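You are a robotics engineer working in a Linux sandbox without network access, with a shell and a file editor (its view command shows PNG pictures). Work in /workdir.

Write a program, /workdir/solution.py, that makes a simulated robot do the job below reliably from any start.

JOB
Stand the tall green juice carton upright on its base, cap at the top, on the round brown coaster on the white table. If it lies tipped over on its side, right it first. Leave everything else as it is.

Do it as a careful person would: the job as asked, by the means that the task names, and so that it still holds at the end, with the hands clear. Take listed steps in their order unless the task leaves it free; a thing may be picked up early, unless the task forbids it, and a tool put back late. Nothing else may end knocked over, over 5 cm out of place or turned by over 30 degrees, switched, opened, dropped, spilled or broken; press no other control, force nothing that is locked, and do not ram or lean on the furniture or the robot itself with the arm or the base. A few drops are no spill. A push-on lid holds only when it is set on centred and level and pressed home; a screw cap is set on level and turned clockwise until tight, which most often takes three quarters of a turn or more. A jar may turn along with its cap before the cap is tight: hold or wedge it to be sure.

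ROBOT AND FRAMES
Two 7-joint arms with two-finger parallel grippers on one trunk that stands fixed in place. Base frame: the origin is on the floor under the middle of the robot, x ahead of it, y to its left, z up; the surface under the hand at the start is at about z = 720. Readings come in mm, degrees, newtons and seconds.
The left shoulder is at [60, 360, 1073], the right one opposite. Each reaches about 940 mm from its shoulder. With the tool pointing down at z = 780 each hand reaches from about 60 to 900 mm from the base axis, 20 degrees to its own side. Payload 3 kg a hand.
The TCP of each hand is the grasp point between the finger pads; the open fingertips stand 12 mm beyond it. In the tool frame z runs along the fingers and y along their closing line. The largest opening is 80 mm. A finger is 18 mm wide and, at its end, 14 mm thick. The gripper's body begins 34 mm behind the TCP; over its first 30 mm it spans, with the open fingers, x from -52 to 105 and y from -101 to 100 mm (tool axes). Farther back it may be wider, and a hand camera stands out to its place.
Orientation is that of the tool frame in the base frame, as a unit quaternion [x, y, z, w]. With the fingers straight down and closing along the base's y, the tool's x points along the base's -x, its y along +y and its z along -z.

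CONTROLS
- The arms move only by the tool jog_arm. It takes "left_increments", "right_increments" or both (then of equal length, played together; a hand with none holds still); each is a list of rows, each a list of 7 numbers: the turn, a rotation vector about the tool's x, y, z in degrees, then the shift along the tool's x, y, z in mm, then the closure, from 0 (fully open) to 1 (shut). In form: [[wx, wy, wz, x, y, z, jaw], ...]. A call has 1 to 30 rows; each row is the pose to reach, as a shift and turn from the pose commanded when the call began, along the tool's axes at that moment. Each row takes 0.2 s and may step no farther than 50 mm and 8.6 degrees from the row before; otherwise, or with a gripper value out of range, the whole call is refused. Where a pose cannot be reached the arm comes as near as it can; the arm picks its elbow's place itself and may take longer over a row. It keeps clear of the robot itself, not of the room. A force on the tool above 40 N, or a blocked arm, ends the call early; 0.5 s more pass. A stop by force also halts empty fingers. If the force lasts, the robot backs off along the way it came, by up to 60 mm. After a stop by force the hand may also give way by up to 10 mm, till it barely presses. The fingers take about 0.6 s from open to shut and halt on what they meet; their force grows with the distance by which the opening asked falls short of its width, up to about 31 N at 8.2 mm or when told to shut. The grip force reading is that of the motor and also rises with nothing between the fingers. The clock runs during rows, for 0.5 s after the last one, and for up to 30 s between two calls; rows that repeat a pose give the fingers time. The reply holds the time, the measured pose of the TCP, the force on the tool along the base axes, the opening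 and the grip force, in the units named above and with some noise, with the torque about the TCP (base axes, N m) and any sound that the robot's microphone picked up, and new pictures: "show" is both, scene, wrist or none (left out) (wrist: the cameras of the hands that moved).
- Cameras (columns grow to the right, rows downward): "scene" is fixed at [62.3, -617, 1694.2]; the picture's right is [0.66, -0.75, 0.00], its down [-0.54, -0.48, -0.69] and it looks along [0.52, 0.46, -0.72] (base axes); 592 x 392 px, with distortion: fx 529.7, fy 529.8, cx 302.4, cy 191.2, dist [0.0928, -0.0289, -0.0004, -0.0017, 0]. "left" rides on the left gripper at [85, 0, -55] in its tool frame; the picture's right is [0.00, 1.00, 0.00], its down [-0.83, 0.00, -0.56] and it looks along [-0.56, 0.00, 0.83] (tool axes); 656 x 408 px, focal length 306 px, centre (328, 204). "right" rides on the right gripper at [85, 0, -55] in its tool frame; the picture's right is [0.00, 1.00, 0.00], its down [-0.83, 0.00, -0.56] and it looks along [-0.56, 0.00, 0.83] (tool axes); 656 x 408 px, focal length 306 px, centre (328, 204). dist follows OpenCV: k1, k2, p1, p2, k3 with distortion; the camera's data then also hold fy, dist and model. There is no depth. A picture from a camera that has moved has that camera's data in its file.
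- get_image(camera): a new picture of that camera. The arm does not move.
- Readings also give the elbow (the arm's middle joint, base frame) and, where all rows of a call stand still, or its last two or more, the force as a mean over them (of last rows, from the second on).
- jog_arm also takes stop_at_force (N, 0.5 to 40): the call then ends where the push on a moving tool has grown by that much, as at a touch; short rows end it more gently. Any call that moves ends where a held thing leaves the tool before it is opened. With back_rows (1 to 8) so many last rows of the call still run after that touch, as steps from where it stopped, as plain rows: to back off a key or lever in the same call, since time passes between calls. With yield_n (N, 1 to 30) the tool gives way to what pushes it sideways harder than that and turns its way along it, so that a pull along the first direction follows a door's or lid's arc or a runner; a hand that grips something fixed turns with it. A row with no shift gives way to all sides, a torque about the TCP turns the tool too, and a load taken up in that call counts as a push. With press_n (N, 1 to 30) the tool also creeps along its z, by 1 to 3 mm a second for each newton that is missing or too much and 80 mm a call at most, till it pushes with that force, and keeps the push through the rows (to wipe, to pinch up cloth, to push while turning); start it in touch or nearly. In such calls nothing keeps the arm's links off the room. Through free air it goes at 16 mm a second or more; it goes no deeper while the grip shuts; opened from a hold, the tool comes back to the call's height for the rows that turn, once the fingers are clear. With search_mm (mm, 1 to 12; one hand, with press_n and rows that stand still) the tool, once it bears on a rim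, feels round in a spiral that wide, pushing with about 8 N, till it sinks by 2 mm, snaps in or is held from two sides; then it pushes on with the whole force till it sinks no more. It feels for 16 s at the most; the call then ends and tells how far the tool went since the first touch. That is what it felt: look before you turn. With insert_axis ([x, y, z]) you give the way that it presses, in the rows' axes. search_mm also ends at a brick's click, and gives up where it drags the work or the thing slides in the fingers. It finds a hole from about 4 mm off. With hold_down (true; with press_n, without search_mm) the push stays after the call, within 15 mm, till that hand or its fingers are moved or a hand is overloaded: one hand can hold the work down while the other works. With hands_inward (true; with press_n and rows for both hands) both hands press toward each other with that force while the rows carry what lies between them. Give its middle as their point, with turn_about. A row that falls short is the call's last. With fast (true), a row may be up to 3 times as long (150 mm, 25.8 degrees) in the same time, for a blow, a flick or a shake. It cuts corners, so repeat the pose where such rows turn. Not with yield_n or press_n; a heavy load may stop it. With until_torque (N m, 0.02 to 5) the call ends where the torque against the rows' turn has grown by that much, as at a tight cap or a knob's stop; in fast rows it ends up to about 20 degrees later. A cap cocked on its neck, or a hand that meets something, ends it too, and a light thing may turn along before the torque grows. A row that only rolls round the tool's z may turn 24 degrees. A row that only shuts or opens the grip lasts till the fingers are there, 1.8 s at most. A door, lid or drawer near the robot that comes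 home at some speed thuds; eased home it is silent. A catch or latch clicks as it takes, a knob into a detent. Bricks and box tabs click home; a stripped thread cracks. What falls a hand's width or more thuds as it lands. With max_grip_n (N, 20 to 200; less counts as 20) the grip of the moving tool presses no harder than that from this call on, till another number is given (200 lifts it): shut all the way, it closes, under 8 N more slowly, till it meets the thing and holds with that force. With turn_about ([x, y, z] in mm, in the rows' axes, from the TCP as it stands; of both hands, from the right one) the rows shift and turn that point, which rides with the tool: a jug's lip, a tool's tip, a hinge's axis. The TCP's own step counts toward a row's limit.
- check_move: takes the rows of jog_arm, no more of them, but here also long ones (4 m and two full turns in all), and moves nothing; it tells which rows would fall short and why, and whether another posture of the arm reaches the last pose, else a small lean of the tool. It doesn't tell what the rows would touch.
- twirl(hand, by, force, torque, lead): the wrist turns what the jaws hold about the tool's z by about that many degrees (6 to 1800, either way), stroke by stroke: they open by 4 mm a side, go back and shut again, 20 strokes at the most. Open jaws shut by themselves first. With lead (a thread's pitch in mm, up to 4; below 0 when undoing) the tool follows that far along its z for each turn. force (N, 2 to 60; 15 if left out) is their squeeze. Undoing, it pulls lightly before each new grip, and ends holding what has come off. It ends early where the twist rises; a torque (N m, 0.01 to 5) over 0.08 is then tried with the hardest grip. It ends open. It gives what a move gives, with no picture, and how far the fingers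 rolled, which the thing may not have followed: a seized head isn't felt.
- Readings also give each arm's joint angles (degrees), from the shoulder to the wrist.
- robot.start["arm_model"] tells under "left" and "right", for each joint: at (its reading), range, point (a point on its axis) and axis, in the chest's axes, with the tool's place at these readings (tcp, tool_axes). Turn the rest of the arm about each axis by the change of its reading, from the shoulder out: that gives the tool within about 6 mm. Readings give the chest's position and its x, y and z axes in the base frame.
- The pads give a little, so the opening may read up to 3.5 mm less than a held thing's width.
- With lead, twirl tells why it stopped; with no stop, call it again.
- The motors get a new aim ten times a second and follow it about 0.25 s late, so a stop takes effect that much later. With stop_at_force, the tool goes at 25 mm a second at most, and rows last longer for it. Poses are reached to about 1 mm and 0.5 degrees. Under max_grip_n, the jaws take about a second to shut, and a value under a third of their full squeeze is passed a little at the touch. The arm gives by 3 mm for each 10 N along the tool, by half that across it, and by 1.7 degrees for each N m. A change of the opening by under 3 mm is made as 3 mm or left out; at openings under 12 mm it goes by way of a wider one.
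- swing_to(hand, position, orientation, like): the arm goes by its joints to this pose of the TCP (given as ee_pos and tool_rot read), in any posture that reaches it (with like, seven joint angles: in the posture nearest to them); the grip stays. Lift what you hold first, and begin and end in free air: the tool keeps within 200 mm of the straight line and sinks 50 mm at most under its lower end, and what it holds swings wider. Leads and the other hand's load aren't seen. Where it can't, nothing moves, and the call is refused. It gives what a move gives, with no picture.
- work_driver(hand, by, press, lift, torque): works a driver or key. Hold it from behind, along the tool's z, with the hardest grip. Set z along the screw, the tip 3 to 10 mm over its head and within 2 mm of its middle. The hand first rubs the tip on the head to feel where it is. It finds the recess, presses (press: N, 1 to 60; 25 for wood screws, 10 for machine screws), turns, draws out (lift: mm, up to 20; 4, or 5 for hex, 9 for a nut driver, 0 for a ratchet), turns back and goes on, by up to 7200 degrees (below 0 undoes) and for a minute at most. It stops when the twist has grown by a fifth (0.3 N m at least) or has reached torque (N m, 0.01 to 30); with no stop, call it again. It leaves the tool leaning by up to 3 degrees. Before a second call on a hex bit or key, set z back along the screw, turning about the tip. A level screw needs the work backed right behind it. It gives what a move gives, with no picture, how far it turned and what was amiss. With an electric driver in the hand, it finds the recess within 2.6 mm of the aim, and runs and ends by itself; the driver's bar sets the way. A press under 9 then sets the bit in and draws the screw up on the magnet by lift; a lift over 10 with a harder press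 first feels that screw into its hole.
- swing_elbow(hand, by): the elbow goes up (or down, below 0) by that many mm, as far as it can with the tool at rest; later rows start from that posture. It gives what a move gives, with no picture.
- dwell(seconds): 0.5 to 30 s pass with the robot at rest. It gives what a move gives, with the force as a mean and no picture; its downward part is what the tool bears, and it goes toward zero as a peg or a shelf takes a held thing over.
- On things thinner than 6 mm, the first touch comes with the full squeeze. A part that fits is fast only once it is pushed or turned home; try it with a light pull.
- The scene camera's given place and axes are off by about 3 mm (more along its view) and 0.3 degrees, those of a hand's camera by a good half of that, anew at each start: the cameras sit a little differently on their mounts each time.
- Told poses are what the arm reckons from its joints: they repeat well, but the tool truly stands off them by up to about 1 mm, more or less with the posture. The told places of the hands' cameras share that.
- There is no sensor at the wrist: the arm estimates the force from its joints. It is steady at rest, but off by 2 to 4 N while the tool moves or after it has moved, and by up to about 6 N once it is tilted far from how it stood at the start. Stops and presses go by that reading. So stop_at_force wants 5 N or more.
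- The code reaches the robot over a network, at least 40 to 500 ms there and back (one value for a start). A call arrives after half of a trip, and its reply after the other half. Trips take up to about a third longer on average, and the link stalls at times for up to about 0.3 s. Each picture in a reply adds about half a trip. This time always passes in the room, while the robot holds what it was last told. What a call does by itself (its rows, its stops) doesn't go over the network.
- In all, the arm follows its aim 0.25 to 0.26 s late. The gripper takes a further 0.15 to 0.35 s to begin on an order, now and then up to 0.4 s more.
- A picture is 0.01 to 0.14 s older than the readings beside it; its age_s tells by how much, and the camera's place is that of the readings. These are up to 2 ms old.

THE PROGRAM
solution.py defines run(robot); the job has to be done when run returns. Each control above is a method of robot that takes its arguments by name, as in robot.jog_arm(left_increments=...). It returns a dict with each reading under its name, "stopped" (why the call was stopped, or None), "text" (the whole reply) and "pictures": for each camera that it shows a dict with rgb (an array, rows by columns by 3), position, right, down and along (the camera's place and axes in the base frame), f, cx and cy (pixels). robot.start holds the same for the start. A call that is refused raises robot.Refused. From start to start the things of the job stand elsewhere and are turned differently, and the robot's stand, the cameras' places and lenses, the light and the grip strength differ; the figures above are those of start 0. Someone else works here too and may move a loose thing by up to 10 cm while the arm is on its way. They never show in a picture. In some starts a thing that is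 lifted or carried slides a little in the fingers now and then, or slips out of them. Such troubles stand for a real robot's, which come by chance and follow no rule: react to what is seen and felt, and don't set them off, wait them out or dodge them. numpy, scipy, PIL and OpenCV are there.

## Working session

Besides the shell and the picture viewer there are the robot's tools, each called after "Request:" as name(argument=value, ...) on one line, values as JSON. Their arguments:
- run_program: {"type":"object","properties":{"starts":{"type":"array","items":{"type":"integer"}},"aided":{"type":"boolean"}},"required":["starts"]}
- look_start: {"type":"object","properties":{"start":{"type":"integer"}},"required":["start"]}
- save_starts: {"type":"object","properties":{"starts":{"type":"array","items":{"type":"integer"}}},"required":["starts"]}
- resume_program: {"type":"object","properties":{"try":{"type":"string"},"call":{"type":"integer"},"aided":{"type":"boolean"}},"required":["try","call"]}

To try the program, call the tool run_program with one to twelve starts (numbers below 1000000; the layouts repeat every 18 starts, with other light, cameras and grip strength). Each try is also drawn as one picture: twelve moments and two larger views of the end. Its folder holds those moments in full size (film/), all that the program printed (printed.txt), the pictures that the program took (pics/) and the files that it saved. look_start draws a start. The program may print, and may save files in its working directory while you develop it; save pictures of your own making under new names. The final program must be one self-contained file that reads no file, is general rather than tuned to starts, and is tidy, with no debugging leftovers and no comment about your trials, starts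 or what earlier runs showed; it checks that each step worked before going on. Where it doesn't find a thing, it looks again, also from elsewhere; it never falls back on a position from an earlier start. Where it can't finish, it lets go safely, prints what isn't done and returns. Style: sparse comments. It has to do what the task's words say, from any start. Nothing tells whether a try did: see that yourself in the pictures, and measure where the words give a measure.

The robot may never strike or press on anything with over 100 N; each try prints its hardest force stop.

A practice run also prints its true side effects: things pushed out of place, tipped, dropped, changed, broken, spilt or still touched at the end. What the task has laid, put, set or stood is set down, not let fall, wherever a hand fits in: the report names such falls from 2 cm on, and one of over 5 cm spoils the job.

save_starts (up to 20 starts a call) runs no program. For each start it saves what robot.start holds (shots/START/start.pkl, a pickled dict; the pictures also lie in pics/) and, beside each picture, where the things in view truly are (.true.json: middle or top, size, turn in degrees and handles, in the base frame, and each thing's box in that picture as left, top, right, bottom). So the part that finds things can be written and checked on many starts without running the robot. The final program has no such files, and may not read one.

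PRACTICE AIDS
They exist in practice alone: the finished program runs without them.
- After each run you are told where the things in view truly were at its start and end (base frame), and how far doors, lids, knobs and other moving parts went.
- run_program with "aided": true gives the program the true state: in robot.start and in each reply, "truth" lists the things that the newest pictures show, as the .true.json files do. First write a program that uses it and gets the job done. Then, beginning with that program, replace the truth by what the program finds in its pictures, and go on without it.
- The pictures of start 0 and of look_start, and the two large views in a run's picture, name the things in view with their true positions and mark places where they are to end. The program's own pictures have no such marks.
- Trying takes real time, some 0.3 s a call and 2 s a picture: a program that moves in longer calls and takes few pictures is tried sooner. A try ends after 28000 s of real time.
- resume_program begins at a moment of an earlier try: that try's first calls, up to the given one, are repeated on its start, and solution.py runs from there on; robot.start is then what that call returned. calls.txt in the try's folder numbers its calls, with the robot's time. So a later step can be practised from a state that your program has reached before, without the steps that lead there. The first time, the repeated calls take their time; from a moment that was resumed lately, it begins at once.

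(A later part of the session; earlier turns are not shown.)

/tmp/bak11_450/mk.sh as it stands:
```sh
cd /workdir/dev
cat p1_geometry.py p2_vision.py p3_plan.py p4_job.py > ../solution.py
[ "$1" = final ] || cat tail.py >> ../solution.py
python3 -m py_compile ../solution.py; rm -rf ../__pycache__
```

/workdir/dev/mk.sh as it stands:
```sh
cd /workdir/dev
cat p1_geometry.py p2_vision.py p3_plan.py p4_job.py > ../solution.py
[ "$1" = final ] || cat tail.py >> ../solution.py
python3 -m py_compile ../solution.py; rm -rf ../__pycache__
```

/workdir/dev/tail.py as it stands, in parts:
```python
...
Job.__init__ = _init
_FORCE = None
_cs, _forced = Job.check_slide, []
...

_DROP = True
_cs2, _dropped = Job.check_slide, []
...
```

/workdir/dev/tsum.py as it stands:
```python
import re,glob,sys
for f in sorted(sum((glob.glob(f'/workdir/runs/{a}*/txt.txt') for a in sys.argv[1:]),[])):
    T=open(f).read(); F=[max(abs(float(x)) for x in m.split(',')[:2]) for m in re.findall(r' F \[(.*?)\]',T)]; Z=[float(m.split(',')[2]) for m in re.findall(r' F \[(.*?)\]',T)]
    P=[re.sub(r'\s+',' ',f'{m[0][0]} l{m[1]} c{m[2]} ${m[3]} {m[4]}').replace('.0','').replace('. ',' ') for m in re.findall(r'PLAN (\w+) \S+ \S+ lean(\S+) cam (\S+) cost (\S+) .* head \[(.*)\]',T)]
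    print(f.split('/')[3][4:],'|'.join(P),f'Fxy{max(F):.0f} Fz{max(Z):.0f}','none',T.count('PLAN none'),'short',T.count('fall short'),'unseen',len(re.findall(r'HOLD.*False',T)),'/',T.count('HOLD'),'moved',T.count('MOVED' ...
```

Request:
run_program(starts=[12,3,17,8,1], aided=true)

```text
start 12: the program ran to its end; ended at 230 s after 104 calls; force stops 0; side effects: none; picture: runs/016_start12/film.png
truly, at the start (base frame, mm): juice carton middle [760.0, -125.0, 754.0], turned 98.0 degrees; coaster middle [664.0, -114.0, 723.0], turned -143.0 degrees; tumbler middle [760.0, 65.0, 766.0], turned -90.0 degrees; near loop of the green cup middle [892.0, 131.0, 793.0], turned to 0.0 degrees (shut 0.0, open 160.0); lid middle [760.0, -240.0, 754.0], turned 98.0 degrees; short bendy straw middle [770.0, -312.0, 723.0], turned 3.0 degrees; short bendy straw middle [770.0, -290.0, 723.0], turned 0.0 degrees; short bendy straw middle [770.0, -334.0, 723.0], turned 6.0 degrees; green straw cup middle [934.0, 99.0, 772.0], turned -90.0 degrees; straw bag middle [904.0, 282.0, 731.0]; far loop of the green cup middle [960.0, 65.0, 793.0], turned to 0.0 degrees (shut 0.0, open 160.0)
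truly, at the end (base frame, mm): juice carton middle [625.0, -114.0, 842.0], turned -45.0 degrees; coaster middle [628.0, -114.0, 723.0], turned -141.0 degrees; lid middle [625.0, -114.0, 957.0], turned -45.0 degrees; tumbler middle [760.0, 65.0, 766.0], turned -90.0 degrees; near loop of the green cup middle [892.0, 131.0, 793.0], turned to 0.0 degrees (shut 0.0, open 160.0); far loop of the green cup middle [960.0, 65.0, 793.0], turned to 0.0 degrees (shut 0.0, open 160.0); green straw cup middle [934.0, 99.0, 772.0], turned -90.0 degrees; short bendy straw middle [770.0, -290.0, 723.0], turned 0.0 degrees; short bendy straw middle [770.0, -312.0, 723.0], turned 3.0 degrees
truly, parts that move: near loop of the green cup turns from 0 (shut) to 160 (open) degrees: 0 at the start, 0 to 0 on the way, 0 at the end; far loop of the green cup turns from 0 (shut) to 160 (open) degrees: 0 at the start, 0 to 0 on the way, 0 at the end
Setback: dropped for practice
Setback: the carton has slid in the fingers
The carton stands on the coaster.

start 3: the program ran to its end; ended at 139 s after 64 calls; force stops 0; side effects: none; picture: runs/016_start3/film.png
truly, at the start (base frame, mm): juice carton middle [760.0, -125.0, 754.0], turned 98.0 degrees; coaster middle [641.0, -192.0, 723.0], turned 79.0 degrees; lid middle [760.0, -240.0, 754.0], turned 98.0 degrees; short bendy straw middle [770.0, -334.0, 723.0], turned 6.0 degrees; short bendy straw middle [770.0, -312.0, 723.0], turned 3.0 degrees; short bendy straw middle [770.0, -290.0, 723.0], turned 0.0 degrees
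truly, at the end (base frame, mm): juice carton middle [643.0, -191.0, 842.0], turned -46.0 degrees; coaster middle [641.0, -192.0, 723.0], turned 79.0 degrees; lid middle [643.0, -191.0, 957.0], turned -46.0 degrees; tumbler middle [760.0, 65.0, 766.0], turned -90.0 degrees; short bendy straw middle [770.0, -290.0, 723.0], turned 0.0 degrees; short bendy straw middle [770.0, -312.0, 723.0], turned 3.0 degrees; short bendy straw middle [770.0, -334.0, 723.0], turned 6.0 degrees; near loop of the green cup middle [892.0, 131.0, 793.0], turned to 0.0 degrees (shut 0.0, open 160.0); far loop of the green cup middle [960.0, 65.0, 793.0], turned to 0.0 degrees (shut 0.0, open 160.0); green straw cup middle [934.0, 99.0, 772.0], turned -90.0 degrees
truly, parts that move: near loop of the green cup turns from 0 (shut) to 160 (open) degrees: 0 at the start, 0 to 0 on the way, 0 at the end; far loop of the green cup turns from 0 (shut) to 160 (open) degrees: 0 at the start, 0 to 0 on the way, 0 at the end
Setback: dropped for practice
The carton stands on the coaster.

start 17: the program ran to its end; ended at 150 s after 67 calls; force stops 0; side effects: none; picture: runs/016_start17/film.png
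truly, at the start (base frame, mm): juice carton middle [760.0, -125.0, 754.0], turned 98.0 degrees; coaster middle [607.0, -36.0, 723.0], turned 111.0 degrees; tumbler middle [760.0, 65.0, 766.0], turned -90.0 degrees; near loop of the green cup middle [892.0, 131.0, 793.0], turned to 0.0 degrees (shut 0.0, open 160.0); lid middle [760.0, -239.0, 754.0], turned 98.0 degrees; short bendy straw middle [770.0, -290.0, 723.0], turned 0.0 degrees; short bendy straw middle [770.0, -312.0, 723.0], turned 3.0 degrees; short bendy straw middle [770.0, -334.0, 723.0], turned 6.0 degrees; green straw cup middle [934.0, 99.0, 772.0], turned -90.0 degrees; straw bag middle [904.0, 282.0, 731.0]; far loop of the green cup middle [960.0, 65.0, 793.0], turned to 0.0 degrees (shut 0.0, open 160.0)
truly, at the end (base frame, mm): juice carton middle [607.0, -36.0, 842.0], turned -47.0 degrees; coaster middle [607.0, -36.0, 723.0], turned 111.0 degrees; lid middle [607.0, -36.0, 957.0], turned -47.0 degrees; tumbler middle [760.0, 65.0, 766.0], turned -90.0 degrees; near loop of the green cup middle [892.0, 131.0, 793.0], turned to 0.0 degrees (shut 0.0, open 160.0); green straw cup middle [934.0, 99.0, 772.0], turned -90.0 degrees
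truly, parts that move: near loop of the green cup turns from 0 (shut) to 160 (open) degrees: 0 at the start, 0 to 0 on the way, 0 at the end; far loop of the green cup turns from 0 (shut) to 160 (open) degrees: 0 at the start, 0 to 0 on the way, 0 at the end
Setback: dropped for practice
The carton stands on the coaster.

start 8: the program ran to its end; ended at 311 s after 134 calls; force stops 0; side effects: none; picture: runs/016_start8/film.png
truly, at the start (base frame, mm): juice carton middle [760.0, -75.0, 754.0], turned 98.0 degrees; coaster middle [552.0, -67.0, 723.0], turned 83.0 degrees; tumbler middle [760.0, 115.0, 766.0], turned -90.0 degrees; near loop of the green cup middle [892.0, 181.0, 793.0], turned to 0.0 degrees (shut 0.0, open 160.0); short bendy straw middle [770.0, -284.0, 723.0], turned 6.0 degrees; lid middle [760.0, -189.0, 754.0], turned 98.0 degrees; short bendy straw middle [770.0, -262.0, 723.0], turned 3.0 degrees; short bendy straw middle [770.0, -240.0, 723.0], turned 0.0 degrees; green straw cup middle [934.0, 149.0, 772.0], turned -90.0 degrees; far loop of the green cup middle [960.0, 115.0, 793.0], turned to 0.0 degrees (shut 0.0, open 160.0); straw bag middle [904.0, 332.0, 731.0]
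truly, at the end (base frame, mm): juice carton middle [519.0, -74.0, 842.0], turned 104.0 degrees; coaster middle [518.0, -70.0, 723.0], turned 62.0 degrees; lid middle [519.0, -74.0, 957.0], turned 105.0 degrees; short bendy straw middle [770.0, -240.0, 723.0], turned 0.0 degrees; short bendy straw middle [770.0, -262.0, 723.0], turned 3.0 degrees; short bendy straw middle [770.0, -284.0, 723.0], turned 6.0 degrees; tumbler middle [760.0, 115.0, 766.0], turned -90.0 degrees
truly, parts that move: near loop of the green cup turns from 0 (shut) to 160 (open) degrees: 0 at the start, 0 to 0 on the way, 0 at the end; far loop of the green cup turns from 0 (shut) to 160 (open) degrees: 0 at the start, 0 to 0 on the way, 0 at the end
Setback: the carton has slid in the fingers
Setback: stopped in row 5 (right hand): the held thing left the tool; the commanded pose is now the measured one
Setback: dropped for practice
The carton stands on the coaster.

start 1: the program ran to its end; ended at 133 s after 62 calls; force stops 0; side effects: none; picture: runs/016_start1/film.png
truly, at the start (base frame, mm): juice carton middle [810.0, -125.0, 754.0], turned 98.0 degrees; coaster middle [721.0, -198.0, 723.0], turned -109.0 degrees; lid middle [810.0, -240.0, 754.0], turned 98.0 degrees; short bendy straw middle [820.0, -334.0, 723.0], turned 6.0 degrees; short bendy straw middle [820.0, -312.0, 723.0], turned 3.0 degrees; short bendy straw middle [820.0, -290.0, 723.0], turned 0.0 degrees; tumbler middle [810.0, 65.0, 766.0], turned -90.0 degrees
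truly, at the end (base frame, mm): juice carton middle [723.0, -199.0, 842.0], turned -15.0 degrees; coaster middle [721.0, -198.0, 723.0], turned -109.0 degrees; lid middle [723.0, -199.0, 957.0], turned -15.0 degrees; short bendy straw middle [820.0, -290.0, 723.0], turned 0.0 degrees; short bendy straw middle [820.0, -312.0, 723.0], turned 3.0 degrees; short bendy straw middle [820.0, -334.0, 723.0], turned 6.0 degrees; tumbler middle [810.0, 65.0, 766.0], turned -90.0 degrees; far loop of the green cup middle [1010.0, 65.0, 793.0], turned to 0.0 degrees (shut 0.0, open 160.0); green straw cup middle [984.0, 99.0, 772.0], turned -90.0 degrees
truly, parts that move: near loop of the green cup turns from 0 (shut) to 160 (open) degrees: 0 at the start, 0 to 0 on the way, 0 at the end; far loop of the green cup turns from 0 (shut) to 160 (open) degrees: 0 at the start, 0 to 0 on the way, 0 at the end
Setback: dropped for practice
The carton stands on the coaster.
```

```bash
cd /workdir; for s in 12 8; do echo == $s; grep -E "SURVEY|SLIDE|PLAN|MOVED" runs/016_start$s/txt.txt | sed -E 's/\([0-9, ]+\) ERR.* pushed/pushed/; s/ +/ /g' | cut -c1-150 | uniq; done; python3 dev/tsum.py 016
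```

```text
== 12
SURVEY [ 761.7 -119.9 753.5] [ -1. -100. -1.] pushed [0. 0.] coaster [ 666. -114.] [664.0, -114.0, 723.0]
SURVEY [ 761.3 -121.1 754.2] [ 0. -100. -1.] pushed [0. 0.] coaster [ 664. -116.] [664.0, -114.0, 723.0]
PLAN right d3.0 s11.0 lean0.0 cam 1.0 cost 8.6 [ 761.3 -121.1] head [-90. -90. -90. -15. -15.]
 !! MOVED coaster [664.0, -114.0, 723.0] [557.0, -116.0, 723.0]
SURVEY [ 735.6 -121.9 753.8] [ -1. -100. -1.] pushed [-108. -4.] coaster [ 556. -118.] [557.0, -116.0, 723.0]
SURVEY [ 737.6 -121.7 754.2] [ -0. -100. -1.] pushed [-108. -4.] coaster [ 558. -118.] [557.0, -116.0, 723.0]
SLIDE left cost 1.8 [ 636. -114. 751.]
 !! MOVED coaster [557.0, -117.0, 723.0] [628.0, -115.0, 723.0]
SURVEY [ 739.5 -120.9 753.9] [ -0. -100. -1.] pushed [-108. -4.] coaster [ 630. -114.] [627.0, -114.0, 723.0]
SURVEY [ 739.5 -121. 753.6] [ -0. -100. -1.] pushed [-36. 0.] coaster [ 630. -114.] [627.0, -114.0, 723.0]
SURVEY [ 738.3 -121.5 754.3] [ 0. -100. -1.] pushed [-36. 0.] coaster [ 628. -116.] [627.0, -114.0, 723.0]
PLAN right d3.0 s11.0 lean0.0 cam 1.0 cost 5.3 [ 738.3 -121.5] head [-90. -90. -90. -30. -30.]
SURVEY [ 732.9 -124.3 755.2] [ -1. -100. -2.] pushed [-36. 0.] coaster [ 626. -116.] [627.0, -114.0, 723.0]
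SURVEY [ 736.4 -122.3 754.4] [ -1. -100. -1.] pushed [-36. 0.] coaster [ 628. -116.] [627.0, -114.0, 723.0]
PLAN right d4.0 s11.0 lean10.0 cam -1.0 cost 7.4 [ 636.4 -122.3] head [-90. -90. -63. -45. -45.]
SURVEY [ 623.4 -113.4 836.8] [ 1. -1. 100.] pushed [-36. 0.] coaster [ 626. -114.] [628.0, -114.0, 723.0]
== 8
SURVEY [758.4 -70. 755.6] [ -0. -100. -1.] pushed [0. 0.] coaster [552. -68.] [552.0, -67.0, 723.0]
SURVEY [759.1 -71.7 755.2] [ -1. -100. 0.] pushed [0. 0.] coaster [552. -70.] [552.0, -67.0, 723.0]
PLAN right d3.0 s11.0 lean0.0 cam 1.0 cost 6.1 [759.1 -71.7] head [-91. -91. -91. -1. -1.]
SURVEY [733.1 -85.7 755.5] [ 0. -100. -1.] pushed [0. 0.] coaster [550. -68.] [552.0, -67.0, 723.0]
SURVEY [733.9 -87.4 755.8] [ -0. -100. -0.] pushed [0. 0.] coaster [552. -70.] [552.0, -67.0, 723.0]
PLAN right d3.0 s11.0 lean0.0 cam 1.0 cost 5.4 [733.9 -87.4] head [-90. -90. -90. -15. -15.]
SURVEY [736.5 -85.4 756. ] [ -0. -100. -1.] pushed [0. 0.] coaster [550. -68.] [552.0, -67.0, 723.0]
SURVEY [738.1 -87.3 756. ] [ -1. -100. -0.] pushed [0. 0.] coaster [552. -70.] [552.0, -67.0, 723.0]
PLAN right d3.0 s11.0 lean0.0 cam 1.0 cost 7.1 [738.1 -87.3] head [-91. -91. -91. -31. -31.]
 !! MOVED coaster [552.0, -67.0, 723.0] [447.0, -63.0, 723.0]
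SURVEY [622.2 -87.7 755.3] [ -1. -100. 0.] pushed [-106. 6.] coaster [444. -64.] [447.0, -63.0, 723.0]
SURVEY [623.5 -89.1 755.9] [ -1. -100. 0.] pushed [-106. 6.] coaster [446. -66.] [447.0, -63.0, 723.0]
SLIDE left cost 1.8 [522. -72. 751.]
 !! MOVED coaster [447.0, -63.0, 723.0] [518.0, -71.0, 723.0]
SURVEY [624.5 -88.3 755.3] [ -1. -100. -0.] pushed [-106. 6.] coaster [518. -70.] [518.0, -70.0, 723.0]
SURVEY [624.7 -88.3 755. ] [ -1. -100. -0.] pushed [-34. 2.] coaster [518. -70.] [518.0, -70.0, 723.0]
SURVEY [623.6 -89.3 755.7] [ -1. -100. 0.] pushed [-34. 2.] coaster [516. -72.] [518.0, -70.0, 723.0]
PLAN right d4.0 s11.0 lean10.0 cam -1.0 cost 2.3 [676. -72.] head [-90. -90. 105. 105. 105.]
SURVEY [519. -78.7 836.3] [ 0. -1. 100.] pushed [-36. 2.] coaster [516. -74.] [518.0, -70.0, 723.0]
start1 r l0 c1 $10.5 -90 -90 -90 -0 -0.|r l20 c-1 $19 -90 -90 -90 -15 -15. Fxy4 Fz3 none 0 short 0 unseen 0 / 13 moved 0
start12 r l0 c1 $8.6 -90 -90 -90 -15 -15.|r l0 c1 $5.3 -90 -90 -90 -30 -30.|r l10 c-1 $7.4 -90 -90 -63 -45 -45. Fxy4 Fz8 none 0 short 0 unseen 0 / 16 moved 2
start17 r l0 c1 $3.8 -90 -90 -54 -30 -30.|r l0 c1 $6.1 -92 -92 -79 -65 -47. Fxy4 Fz3 none 0 short 0 unseen 1 / 16 moved 0
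start3 r l0 c1 $12.5 -90 -90 -90 0 0.|r l0 c1 $4.7 -90 -90 -45 -45 -45. Fxy5 Fz4 none 0 short 0 unseen 0 / 14 moved 0
start8 r l0 c1 $6.1 -91 -91 -91 -1 -1.|r l0 c1 $5.4 -90 -90 -90 -15 -15.|r l0 c1 $7.1 -91 -91 -91 -31 -31.|r l10 c-1 $2.3 -90 -90 105 105 105. Fxy5 Fz8 none 0 short 0 unseen 1 / 21 moved 2
```

```bash
cd /workdir/dev; sed -i "s/^_DROP = True/_DROP = False/; s/^_FORCE = None/_FORCE = 'j.state[3] > 50'/" tail.py; sh mk.sh; mkdir -p bak12; cp p*.py tail.py bak12/
```

```text
(no output)
```

Request:
run_program(starts=[16,8,12,13,5,2], aided=true)

```text
start 16: the program ran to its end; ended at 194 s after 82 calls; force stops 0; side effects: none; picture: runs/017_start16/film.png
truly, at the start (base frame, mm): juice carton middle [710.0, -75.0, 754.0], turned 98.0 degrees; coaster middle [491.0, -121.0, 723.0], turned -46.0 degrees; tumbler middle [710.0, 115.0, 766.0], turned -90.0 degrees; lid middle [710.0, -190.0, 754.0], turned 98.0 degrees; short bendy straw middle [720.0, -284.0, 723.0], turned 6.0 degrees; short bendy straw middle [720.0, -262.0, 723.0], turned 3.0 degrees; short bendy straw middle [720.0, -240.0, 723.0], turned 0.0 degrees; near loop of the green cup middle [842.0, 181.0, 793.0], turned to 0.0 degrees (shut 0.0, open 160.0); green straw cup middle [884.0, 149.0, 772.0], turned -90.0 degrees; far loop of the green cup middle [910.0, 115.0, 793.0], turned to 0.0 degrees (shut 0.0, open 160.0)
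truly, at the end (base frame, mm): juice carton middle [493.0, -118.0, 842.0], turned -21.0 degrees; coaster middle [491.0, -121.0, 723.0], turned -45.0 degrees; lid middle [493.0, -118.0, 957.0], turned -21.0 degrees; short bendy straw middle [720.0, -240.0, 723.0], turned 0.0 degrees; short bendy straw middle [720.0, -262.0, 723.0], turned 3.0 degrees; short bendy straw middle [720.0, -284.0, 723.0], turned 6.0 degrees; tumbler middle [710.0, 115.0, 766.0], turned -90.0 degrees; near loop of the green cup middle [842.0, 181.0, 793.0], turned to 0.0 degrees (shut 0.0, open 160.0)
truly, parts that move: near loop of the green cup turns from 0 (shut) to 160 (open) degrees: 0 at the start, 0 to 0 on the way, 0 at the end; far loop of the green cup turns from 0 (shut) to 160 (open) degrees: 0 at the start, 0 to 0 on the way, 0 at the end
Setback: forced for practice
The carton stands on the coaster.

start 8: the program ran to its end; ended at 274 s after 116 calls; force stops 0; side effects: none; picture: runs/017_start8/film.png
truly, at the start (base frame, mm): juice carton middle [760.0, -75.0, 754.0], turned 98.0 degrees; coaster middle [552.0, -67.0, 723.0], turned 83.0 degrees; tumbler middle [760.0, 115.0, 766.0], turned -90.0 degrees; near loop of the green cup middle [892.0, 181.0, 793.0], turned to 0.0 degrees (shut 0.0, open 160.0); short bendy straw middle [770.0, -284.0, 723.0], turned 6.0 degrees; lid middle [760.0, -189.0, 754.0], turned 98.0 degrees; short bendy straw middle [770.0, -262.0, 723.0], turned 3.0 degrees; short bendy straw middle [770.0, -240.0, 723.0], turned 0.0 degrees; green straw cup middle [934.0, 149.0, 772.0], turned -90.0 degrees; far loop of the green cup middle [960.0, 115.0, 793.0], turned to 0.0 degrees (shut 0.0, open 160.0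); straw bag middle [904.0, 332.0, 731.0]
truly, at the end (base frame, mm): juice carton middle [553.0, -71.0, 842.0], turned -30.0 degrees; coaster middle [552.0, -67.0, 723.0], turned 83.0 degrees; lid middle [553.0, -71.0, 957.0], turned -30.0 degrees; short bendy straw middle [770.0, -240.0, 723.0], turned 0.0 degrees; short bendy straw middle [770.0, -262.0, 723.0], turned 3.0 degrees; short bendy straw middle [770.0, -284.0, 723.0], turned 6.0 degrees; tumbler middle [760.0, 115.0, 766.0], turned -90.0 degrees
truly, parts that move: near loop of the green cup turns from 0 (shut) to 160 (open) degrees: 0 at the start, 0 to 0 on the way, 0 at the end; far loop of the green cup turns from 0 (shut) to 160 (open) degrees: 0 at the start, 0 to 0 on the way, 0 at the end
Setback: the carton is not in the fingers
Setback: the carton is not in the fingers
Setback: forced for practice
The carton stands on the coaster.

start 12: the program ran to its end; ended at 78 s after 34 calls; force stops 0; side effects: none; picture: runs/017_start12/film.png
truly, at the start (base frame, mm): juice carton middle [760.0, -125.0, 754.0], turned 98.0 degrees; coaster middle [664.0, -114.0, 723.0], turned -143.0 degrees; tumbler middle [760.0, 65.0, 766.0], turned -90.0 degrees; near loop of the green cup middle [892.0, 131.0, 793.0], turned to 0.0 degrees (shut 0.0, open 160.0); lid middle [760.0, -240.0, 754.0], turned 98.0 degrees; short bendy straw middle [770.0, -312.0, 723.0], turned 3.0 degrees; short bendy straw middle [770.0, -290.0, 723.0], turned 0.0 degrees; short bendy straw middle [770.0, -334.0, 723.0], turned 6.0 degrees; green straw cup middle [934.0, 99.0, 772.0], turned -90.0 degrees; straw bag middle [904.0, 282.0, 731.0]; far loop of the green cup middle [960.0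, 65.0, 793.0], turned to 0.0 degrees (shut 0.0, open 160.0)
truly, at the end (base frame, mm): juice carton middle [662.0, -114.0, 842.0], turned -50.0 degrees; coaster middle [664.0, -114.0, 723.0], turned -143.0 degrees; lid middle [662.0, -114.0, 957.0], turned -50.0 degrees; near loop of the green cup middle [892.0, 131.0, 793.0], turned to 0.0 degrees (shut 0.0, open 160.0); tumbler middle [760.0, 65.0, 766.0], turned -90.0 degrees; green straw cup middle [934.0, 99.0, 772.0], turned -90.0 degrees; far loop of the green cup middle [960.0, 65.0, 793.0], turned to 0.0 degrees (shut 0.0, open 160.0)
truly, parts that move: near loop of the green cup turns from 0 (shut) to 160 (open) degrees: 0 at the start, 0 to 0 on the way, 0 at the end; far loop of the green cup turns from 0 (shut) to 160 (open) degrees: 0 at the start, 0 to 0 on the way, 0 at the end
Setback: forced for practice
The carton stands on the coaster.

start 13: the program ran to its end; ended at 230 s after 98 calls; force stops 1, the hardest at 40 N; side effects: none; picture: runs/017_start13/film.png
truly, at the start (base frame, mm): juice carton middle [810.0, -75.0, 754.0], turned 98.0 degrees; coaster middle [622.0, -19.0, 723.0], turned 79.0 degrees; tumbler middle [810.0, 115.0, 766.0], turned -90.0 degrees; lid middle [810.0, -190.0, 754.0], turned 98.0 degrees; near loop of the green cup middle [942.0, 180.0, 793.0], turned to 0.0 degrees (shut 0.0, open 160.0)
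truly, at the end (base frame, mm): juice carton middle [623.0, -19.0, 842.0], turned -7.0 degrees; coaster middle [622.0, -19.0, 723.0], turned 79.0 degrees; lid middle [623.0, -19.0, 957.0], turned -7.0 degrees; tumbler middle [810.0, 115.0, 766.0], turned -90.0 degrees; near loop of the green cup middle [942.0, 180.0, 793.0], turned to 0.0 degrees (shut 0.0, open 160.0)
truly, parts that move: near loop of the green cup turns from 0 (shut) to 160 (open) degrees: 0 at the start, 0 to 0 on the way, 0 at the end; far loop of the green cup turns from 0 (shut) to 160 (open) degrees: 0 at the start, 0 to 0 on the way, 0 at the end
Setback: the carton is not in the fingers
Setback: forced for practice
The carton stands on the coaster.

start 5: the program ran to its end; ended at 191 s after 74 calls; force stops 0; side effects: none; picture: runs/017_start5/film.png
truly, at the start (base frame, mm): juice carton middle [760.0, -75.0, 754.0], turned 98.0 degrees; coaster middle [639.0, -4.0, 723.0], turned -5.0 degrees; lid middle [760.0, -190.0, 754.0], turned 98.0 degrees; short bendy straw middle [770.0, -284.0, 723.0], turned 6.0 degrees; short bendy straw middle [770.0, -262.0, 723.0], turned 3.0 degrees; short bendy straw middle [770.0, -240.0, 723.0], turned 0.0 degrees; tumbler middle [760.0, 115.0, 766.0], turned -90.0 degrees; near loop of the green cup middle [892.0, 181.0, 793.0], turned to 0.0 degrees (shut 0.0, open 160.0); straw bag middle [904.0, 332.0, 731.0]; green straw cup middle [934.0, 149.0, 772.0], turned -90.0 degrees
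truly, at the end (base frame, mm): juice carton middle [640.0, -2.0, 842.0], turned -38.0 degrees; coaster middle [639.0, -4.0, 723.0], turned -5.0 degrees; lid middle [640.0, -2.0, 957.0], turned -38.0 degrees; tumbler middle [760.0, 115.0, 766.0], turned -90.0 degrees; near loop of the green cup middle [892.0, 181.0, 793.0], turned to 0.0 degrees (shut 0.0, open 160.0); green straw cup middle [934.0, 149.0, 772.0], turned -90.0 degrees; straw bag middle [904.0, 332.0, 731.0]; short bendy straw middle [770.0, -240.0, 723.0], turned 0.0 degrees
truly, parts that move: near loop of the green cup turns from 0 (shut) to 160 (open) degrees: 0 at the start, 0 to 0 on the way, 0 at the end; far loop of the green cup turns from 0 (shut) to 160 (open) degrees: 0 at the start, 0 to 0 on the way, 0 at the end
Setback: forced for practice
The carton stands on the coaster.

start 2: the program ran to its end; ended at 215 s after 97 calls; force stops 0; side effects: none; picture: runs/017_start2/film.png
truly, at the start (base frame, mm): juice carton middle [710.0, -125.0, 754.0], turned 98.0 degrees; coaster middle [571.0, -44.0, 723.0], turned 150.0 degrees; tumbler middle [710.0, 65.0, 766.0], turned -90.0 degrees; near loop of the green cup middle [842.0, 131.0, 793.0], turned to 0.0 degrees (shut 0.0, open 160.0); lid middle [710.0, -240.0, 754.0], turned 98.0 degrees; green straw cup middle [884.0, 99.0, 772.0], turned -90.0 degrees; far loop of the green cup middle [910.0, 65.0, 793.0], turned to 0.0 degrees (shut 0.0, open 160.0); short bendy straw middle [720.0, -290.0, 723.0], turned 0.0 degrees; short bendy straw middle [720.0, -312.0, 723.0], turned 3.0 degrees; short bendy straw middle [720.0, -334.0, 723.0], turned 6.0 degrees; straw bag middle [854.0, 282.0,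 731.0]
truly, at the end (base frame, mm): juice carton middle [570.0, -44.0, 842.0], turned -16.0 degrees; coaster middle [571.0, -44.0, 723.0], turned 150.0 degrees; lid middle [570.0, -44.0, 957.0], turned -16.0 degrees; tumbler middle [710.0, 65.0, 766.0], turned -90.0 degrees; near loop of the green cup middle [842.0, 131.0, 793.0], turned to 0.0 degrees (shut 0.0, open 160.0); green straw cup middle [884.0, 99.0, 772.0], turned -90.0 degrees; far loop of the green cup middle [910.0, 65.0, 793.0], turned to 0.0 degrees (shut 0.0, open 160.0); straw bag middle [854.0, 282.0, 731.0]; short bendy straw middle [720.0, -290.0, 723.0], turned 0.0 degrees
truly, parts that move: near loop of the green cup turns from 0 (shut) to 160 (open) degrees: 0 at the start, 0 to 0 on the way, 0 at the end; far loop of the green cup turns from 0 (shut) to 160 (open) degrees: 0 at the start, 0 to 0 on the way, 0 at the end
Setback: forced for practice
Setback: the carton has slid in the fingers
The carton stands on the coaster.
```

```bash
cd /workdir; ls; ls dev; cat dev/mk.sh; cat dev/tail.py; grep -n -i "stopped" runs/017_start13/txt.txt | head -20
```

```text
dev
pics
runs
shots
solution.py
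start0
bak10
bak11
bak12
bak9
c1.py
cal.py
e1.py
e2.py
e3.py
e4.py
e5.py
ed.py
k1.py
k2.py
lib0.py
mk.sh
mont.py
p1_geometry.py
p2_vision.py
p3_plan.py
p4_job.py
sub.py
t1.py
t2.py
t3.py
tail.py
tc.py
tcl.py
te.py
te2.py
te6.py
tf.py
th.py
tk.py
tk6.py
tl.py
tm.py
tmap.py
tp.py
tp6.py
tq.py
tr.py
ts.py
tsum.py
tt.py
tv.py
z1.py
cd /workdir/dev
cat p1_geometry.py p2_vision.py p3_plan.py p4_job.py > ../solution.py
[ "$1" = final ] || cat tail.py >> ../solution.py
python3 -m py_compile ../solution.py; rm -rf ../__pycache__


# ---- development recorder
import pickle, time, traceback
_run, _LOG, _TH, _MAPS, _PLANS = run, [], {}, [], []
_TXT = open('txt.txt', 'w')
np.set_printoptions(suppress=True, precision=1, linewidth=250)
def out(*a): print(*a, file=_TXT, flush=True)
def _truth():
    if 'juice carton' not in _TH or 'lid' not in _TH: return None
    c = np.array(_TH['juice carton']['centre']); a = unit(np.array(_TH['lid']['centre']) - c)
    return c - 5.5 * a, a
def _err(pose):
    t = _truth()
    if t is None or pose is None: return ''
    return f'ERR {pose.p - t[0]} {np.degrees(np.arccos(np.clip(pose.R[:, 2] @ t[1], -1, 1))):.1f} true {t[0]} {(100*t[1]).round()}'
class _Robot:
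    def __init__(s, r): s.r, s.start, s.Refused, s.n = r, r.start, r.Refused, 0; s.note(r.start)
    def note(s, r):
        for t in r.get('truth', []):
            if 'centre' in t:
                if t['name'] in _TH and t['name'] == 'coaster' and np.linalg.norm(np.subtract(t['centre'], _TH[t['name']]['centre'])) > 4: out('  !! MOVED', t['name'], _TH[t['name']]['centre'], t['centre'])
                _TH[t['name']] = t
    def __getattr__(s, name):
        def call(**kw):
            r = getattr(s.r, name)(**kw); s.n += 1; s.note(r)
            if name == 'check_move': out(f'  #{s.n} check:', r['text'][:200].replace('\n', ' ')); return r
            if 'show' not in kw:
                side = kw.get('hand') or ('left' if 'left_increments' in kw else 'right')
                out(f"  #{s.n} t{r['time_s']:.0f} {side[0]} {name[:5]}{len(kw.get(side + '_increments', []))}", np.round(r[side + '_ee_pos']), 'q', np.round(r[side + '_joint angles']).astype(int), 'w', r[side + '_gripper_width'], r[side + '_grasp_force'], 'F', r[side + '_wrist_force'], (r['stopped'] or '')[:90], *[l for l in r['text'].split('\n') if 'sound' in l or 'hear' in l])
            else: s.last = r
            return r
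        return call
def _wrap(name, after):
    f = getattr(Job, name)
    def g(self, *a, **k):
        res = f(self, *a, **k); after(self, res); return res
    setattr(Job, name, g)
def _keep(j, tag, pose): _LOG.append((tag, j.robot.last, pose and tuple(pose), dict(_TH), [a.camera_offset.copy() for a in j.arms]))
_fc, _fits, _last = fit_carton, [], None
def fit_carton(*a):
    f = _fc(*a); _fits.append(f); return f
_bf = best_fit
def best_fit(*a, **k):
    global _last
    _fits.clear(); p = _bf(*a, **k)
    _last = next((f for f in _fits if f.pose is p), None) or (None, 'NONE', [f[1:] for f in _fits])
    return p
def _hold(h): return f'd{h.p[0]:.1f} s{h.p[2]:.1f} lean{np.degrees(np.arctan2(-h.R[2, 2], -h.R[0, 2])):.1f}'
_wrap('look', lambda j, r: _keep(j, j.robot.n, None))
_wrap('survey', lambda j, r: out('SURVEY', j.carton.p, (100 * j.carton.R[:, 2]).round(), _last and _last[1:], _err(j.carton), 'pushed', j.pushed[:2], 'coaster', j.coaster[:2], _TH.get('coaster', {}).get('centre')))
_wrap('choose', lambda j, p: out('PLAN none') if p is None else out('SLIDE', p.arm.side, 'cost %.1f' % p.cost, p.path[-1].p) if p.hold is None else out('PLAN', p.arm.side, _hold(p.hold), 'cam', p.hold.R[2, 0].round(), 'cost %.1f' % p.cost, p.route[min(1, len(p.route) - 1), :2], 'head', p.route[:, 2].round()))
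_wrap('map_clutter', lambda j, r: _MAPS.append((j.robot.n, np.packbits(j.clutter.taken), j.clutter.taken.shape)))
_wrap('choose', lambda j, p: p and p.hold and _PLANS.append((j.robot.n, p.route, tuple(p.hold), j.coaster)))
_wrap('confirm', lambda j, r: out('TRACK', j.carton.p, 'roll', j.carton.R[:2, 0] * 57.3, _last[1:], 'off', j.arm.camera_offset, _err(j.carton)))
_wrap('check_hold', lambda j, r: out('HOLD', j.state.round(), _hold(j.hold), _last and _last[1:], r, j.coaster[:2], _err(j.carton)))
def run(robot):
    r = _Robot(robot)
    try:
        _run(r)
    except Exception:
        traceback.print_exc(); out(traceback.format_exc())
    finally:
        pickle.dump((robot.start, _LOG), open('log.pkl', 'wb')); pickle.dump((_MAPS, _PLANS, [t for e in _LOG[:12] for t in e[1].get('truth', [])]), open('maps.pkl', 'wb'))

_PUSHED = None
_ji = Job.__init__
def _init(j, r):
    _ji(j, r)
    if _PUSHED: j.pushed += _PUSHED
Job.__init__ = _init
_FORCE = 'j.state[3] > 50'
_cs, _forced = Job.check_slide, []
def _check_slide(j, first, seen):
    _cs(j, first, seen)
    d = np.linalg.norm(j.state[:2] - j.coaster[:2])
    if _FORCE and not _forced and eval(_FORCE):
        _forced.append(1); raise Setback('forced for practice')
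Job.check_slide = _check_slide

_DROP = False
_cs2, _dropped = Job.check_slide, []
def _check_slide2(j, first, seen):
    _cs2(j, first, seen)
    if _DROP and not _dropped:
        _dropped.append(1)
        goal = j.state.copy(); goal[0] = j.coaster[0] + 75; goal[1] += np.clip(j.coaster[1] - goal[1], -15, 15) * 0
        j.arm.attempt(j.path(j.state, goal), LOADED); j.state = goal; j.check_hold(); j.arm.set_jaw(0.0)
        raise Setback('dropped for practice')
Job.check_slide = _check_slide2
18:  #17 t45 r jog_a5 [789. -91. 791.] q [ 25  63 -10  62  23  54  98] w 67.1 0.0 F [1.4, -1.1, 1.0] stopped in row 4 (right hand): the force on the tool changed by as much as was asked; the 
19:  #19 t49 r jog_a4 [790. -91. 801.] q [ 25  62 -11  63  22  54  98] w 0.0 0.1 F [0.2, -1.8, 4.2] stopped in row 4 (right hand): the force on the tool passed its limit at 40 N (the reading
50:  #49 t122 r jog_a17 [ 796. -112.  842.] q [ 69  85 -61  78 -46  44 -48] w 66.3 18.3 F [1.5, -1.2, -3.2] stopped in row 14 (right hand): the force on the tool changed by as much as was asked; the
79:  #77 t190 r jog_a4 [765. -67. 908.] q [  40   45  -11   99 -130   62  -21] w 65.9 17.5 F [0.4, -3.7, -6.3] stopped in row 4 (right hand): the force on the tool changed by as much as was asked; the 
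93:  #91 t219 r jog_a30 [614. -17. 894.] q [  52   36   -7  120 -124   76  -18] w 65.9 17.8 F [0.8, -3.6, -2.9] stopped in row 18 (right hand): the force on the tool changed by as much as was asked; the
```

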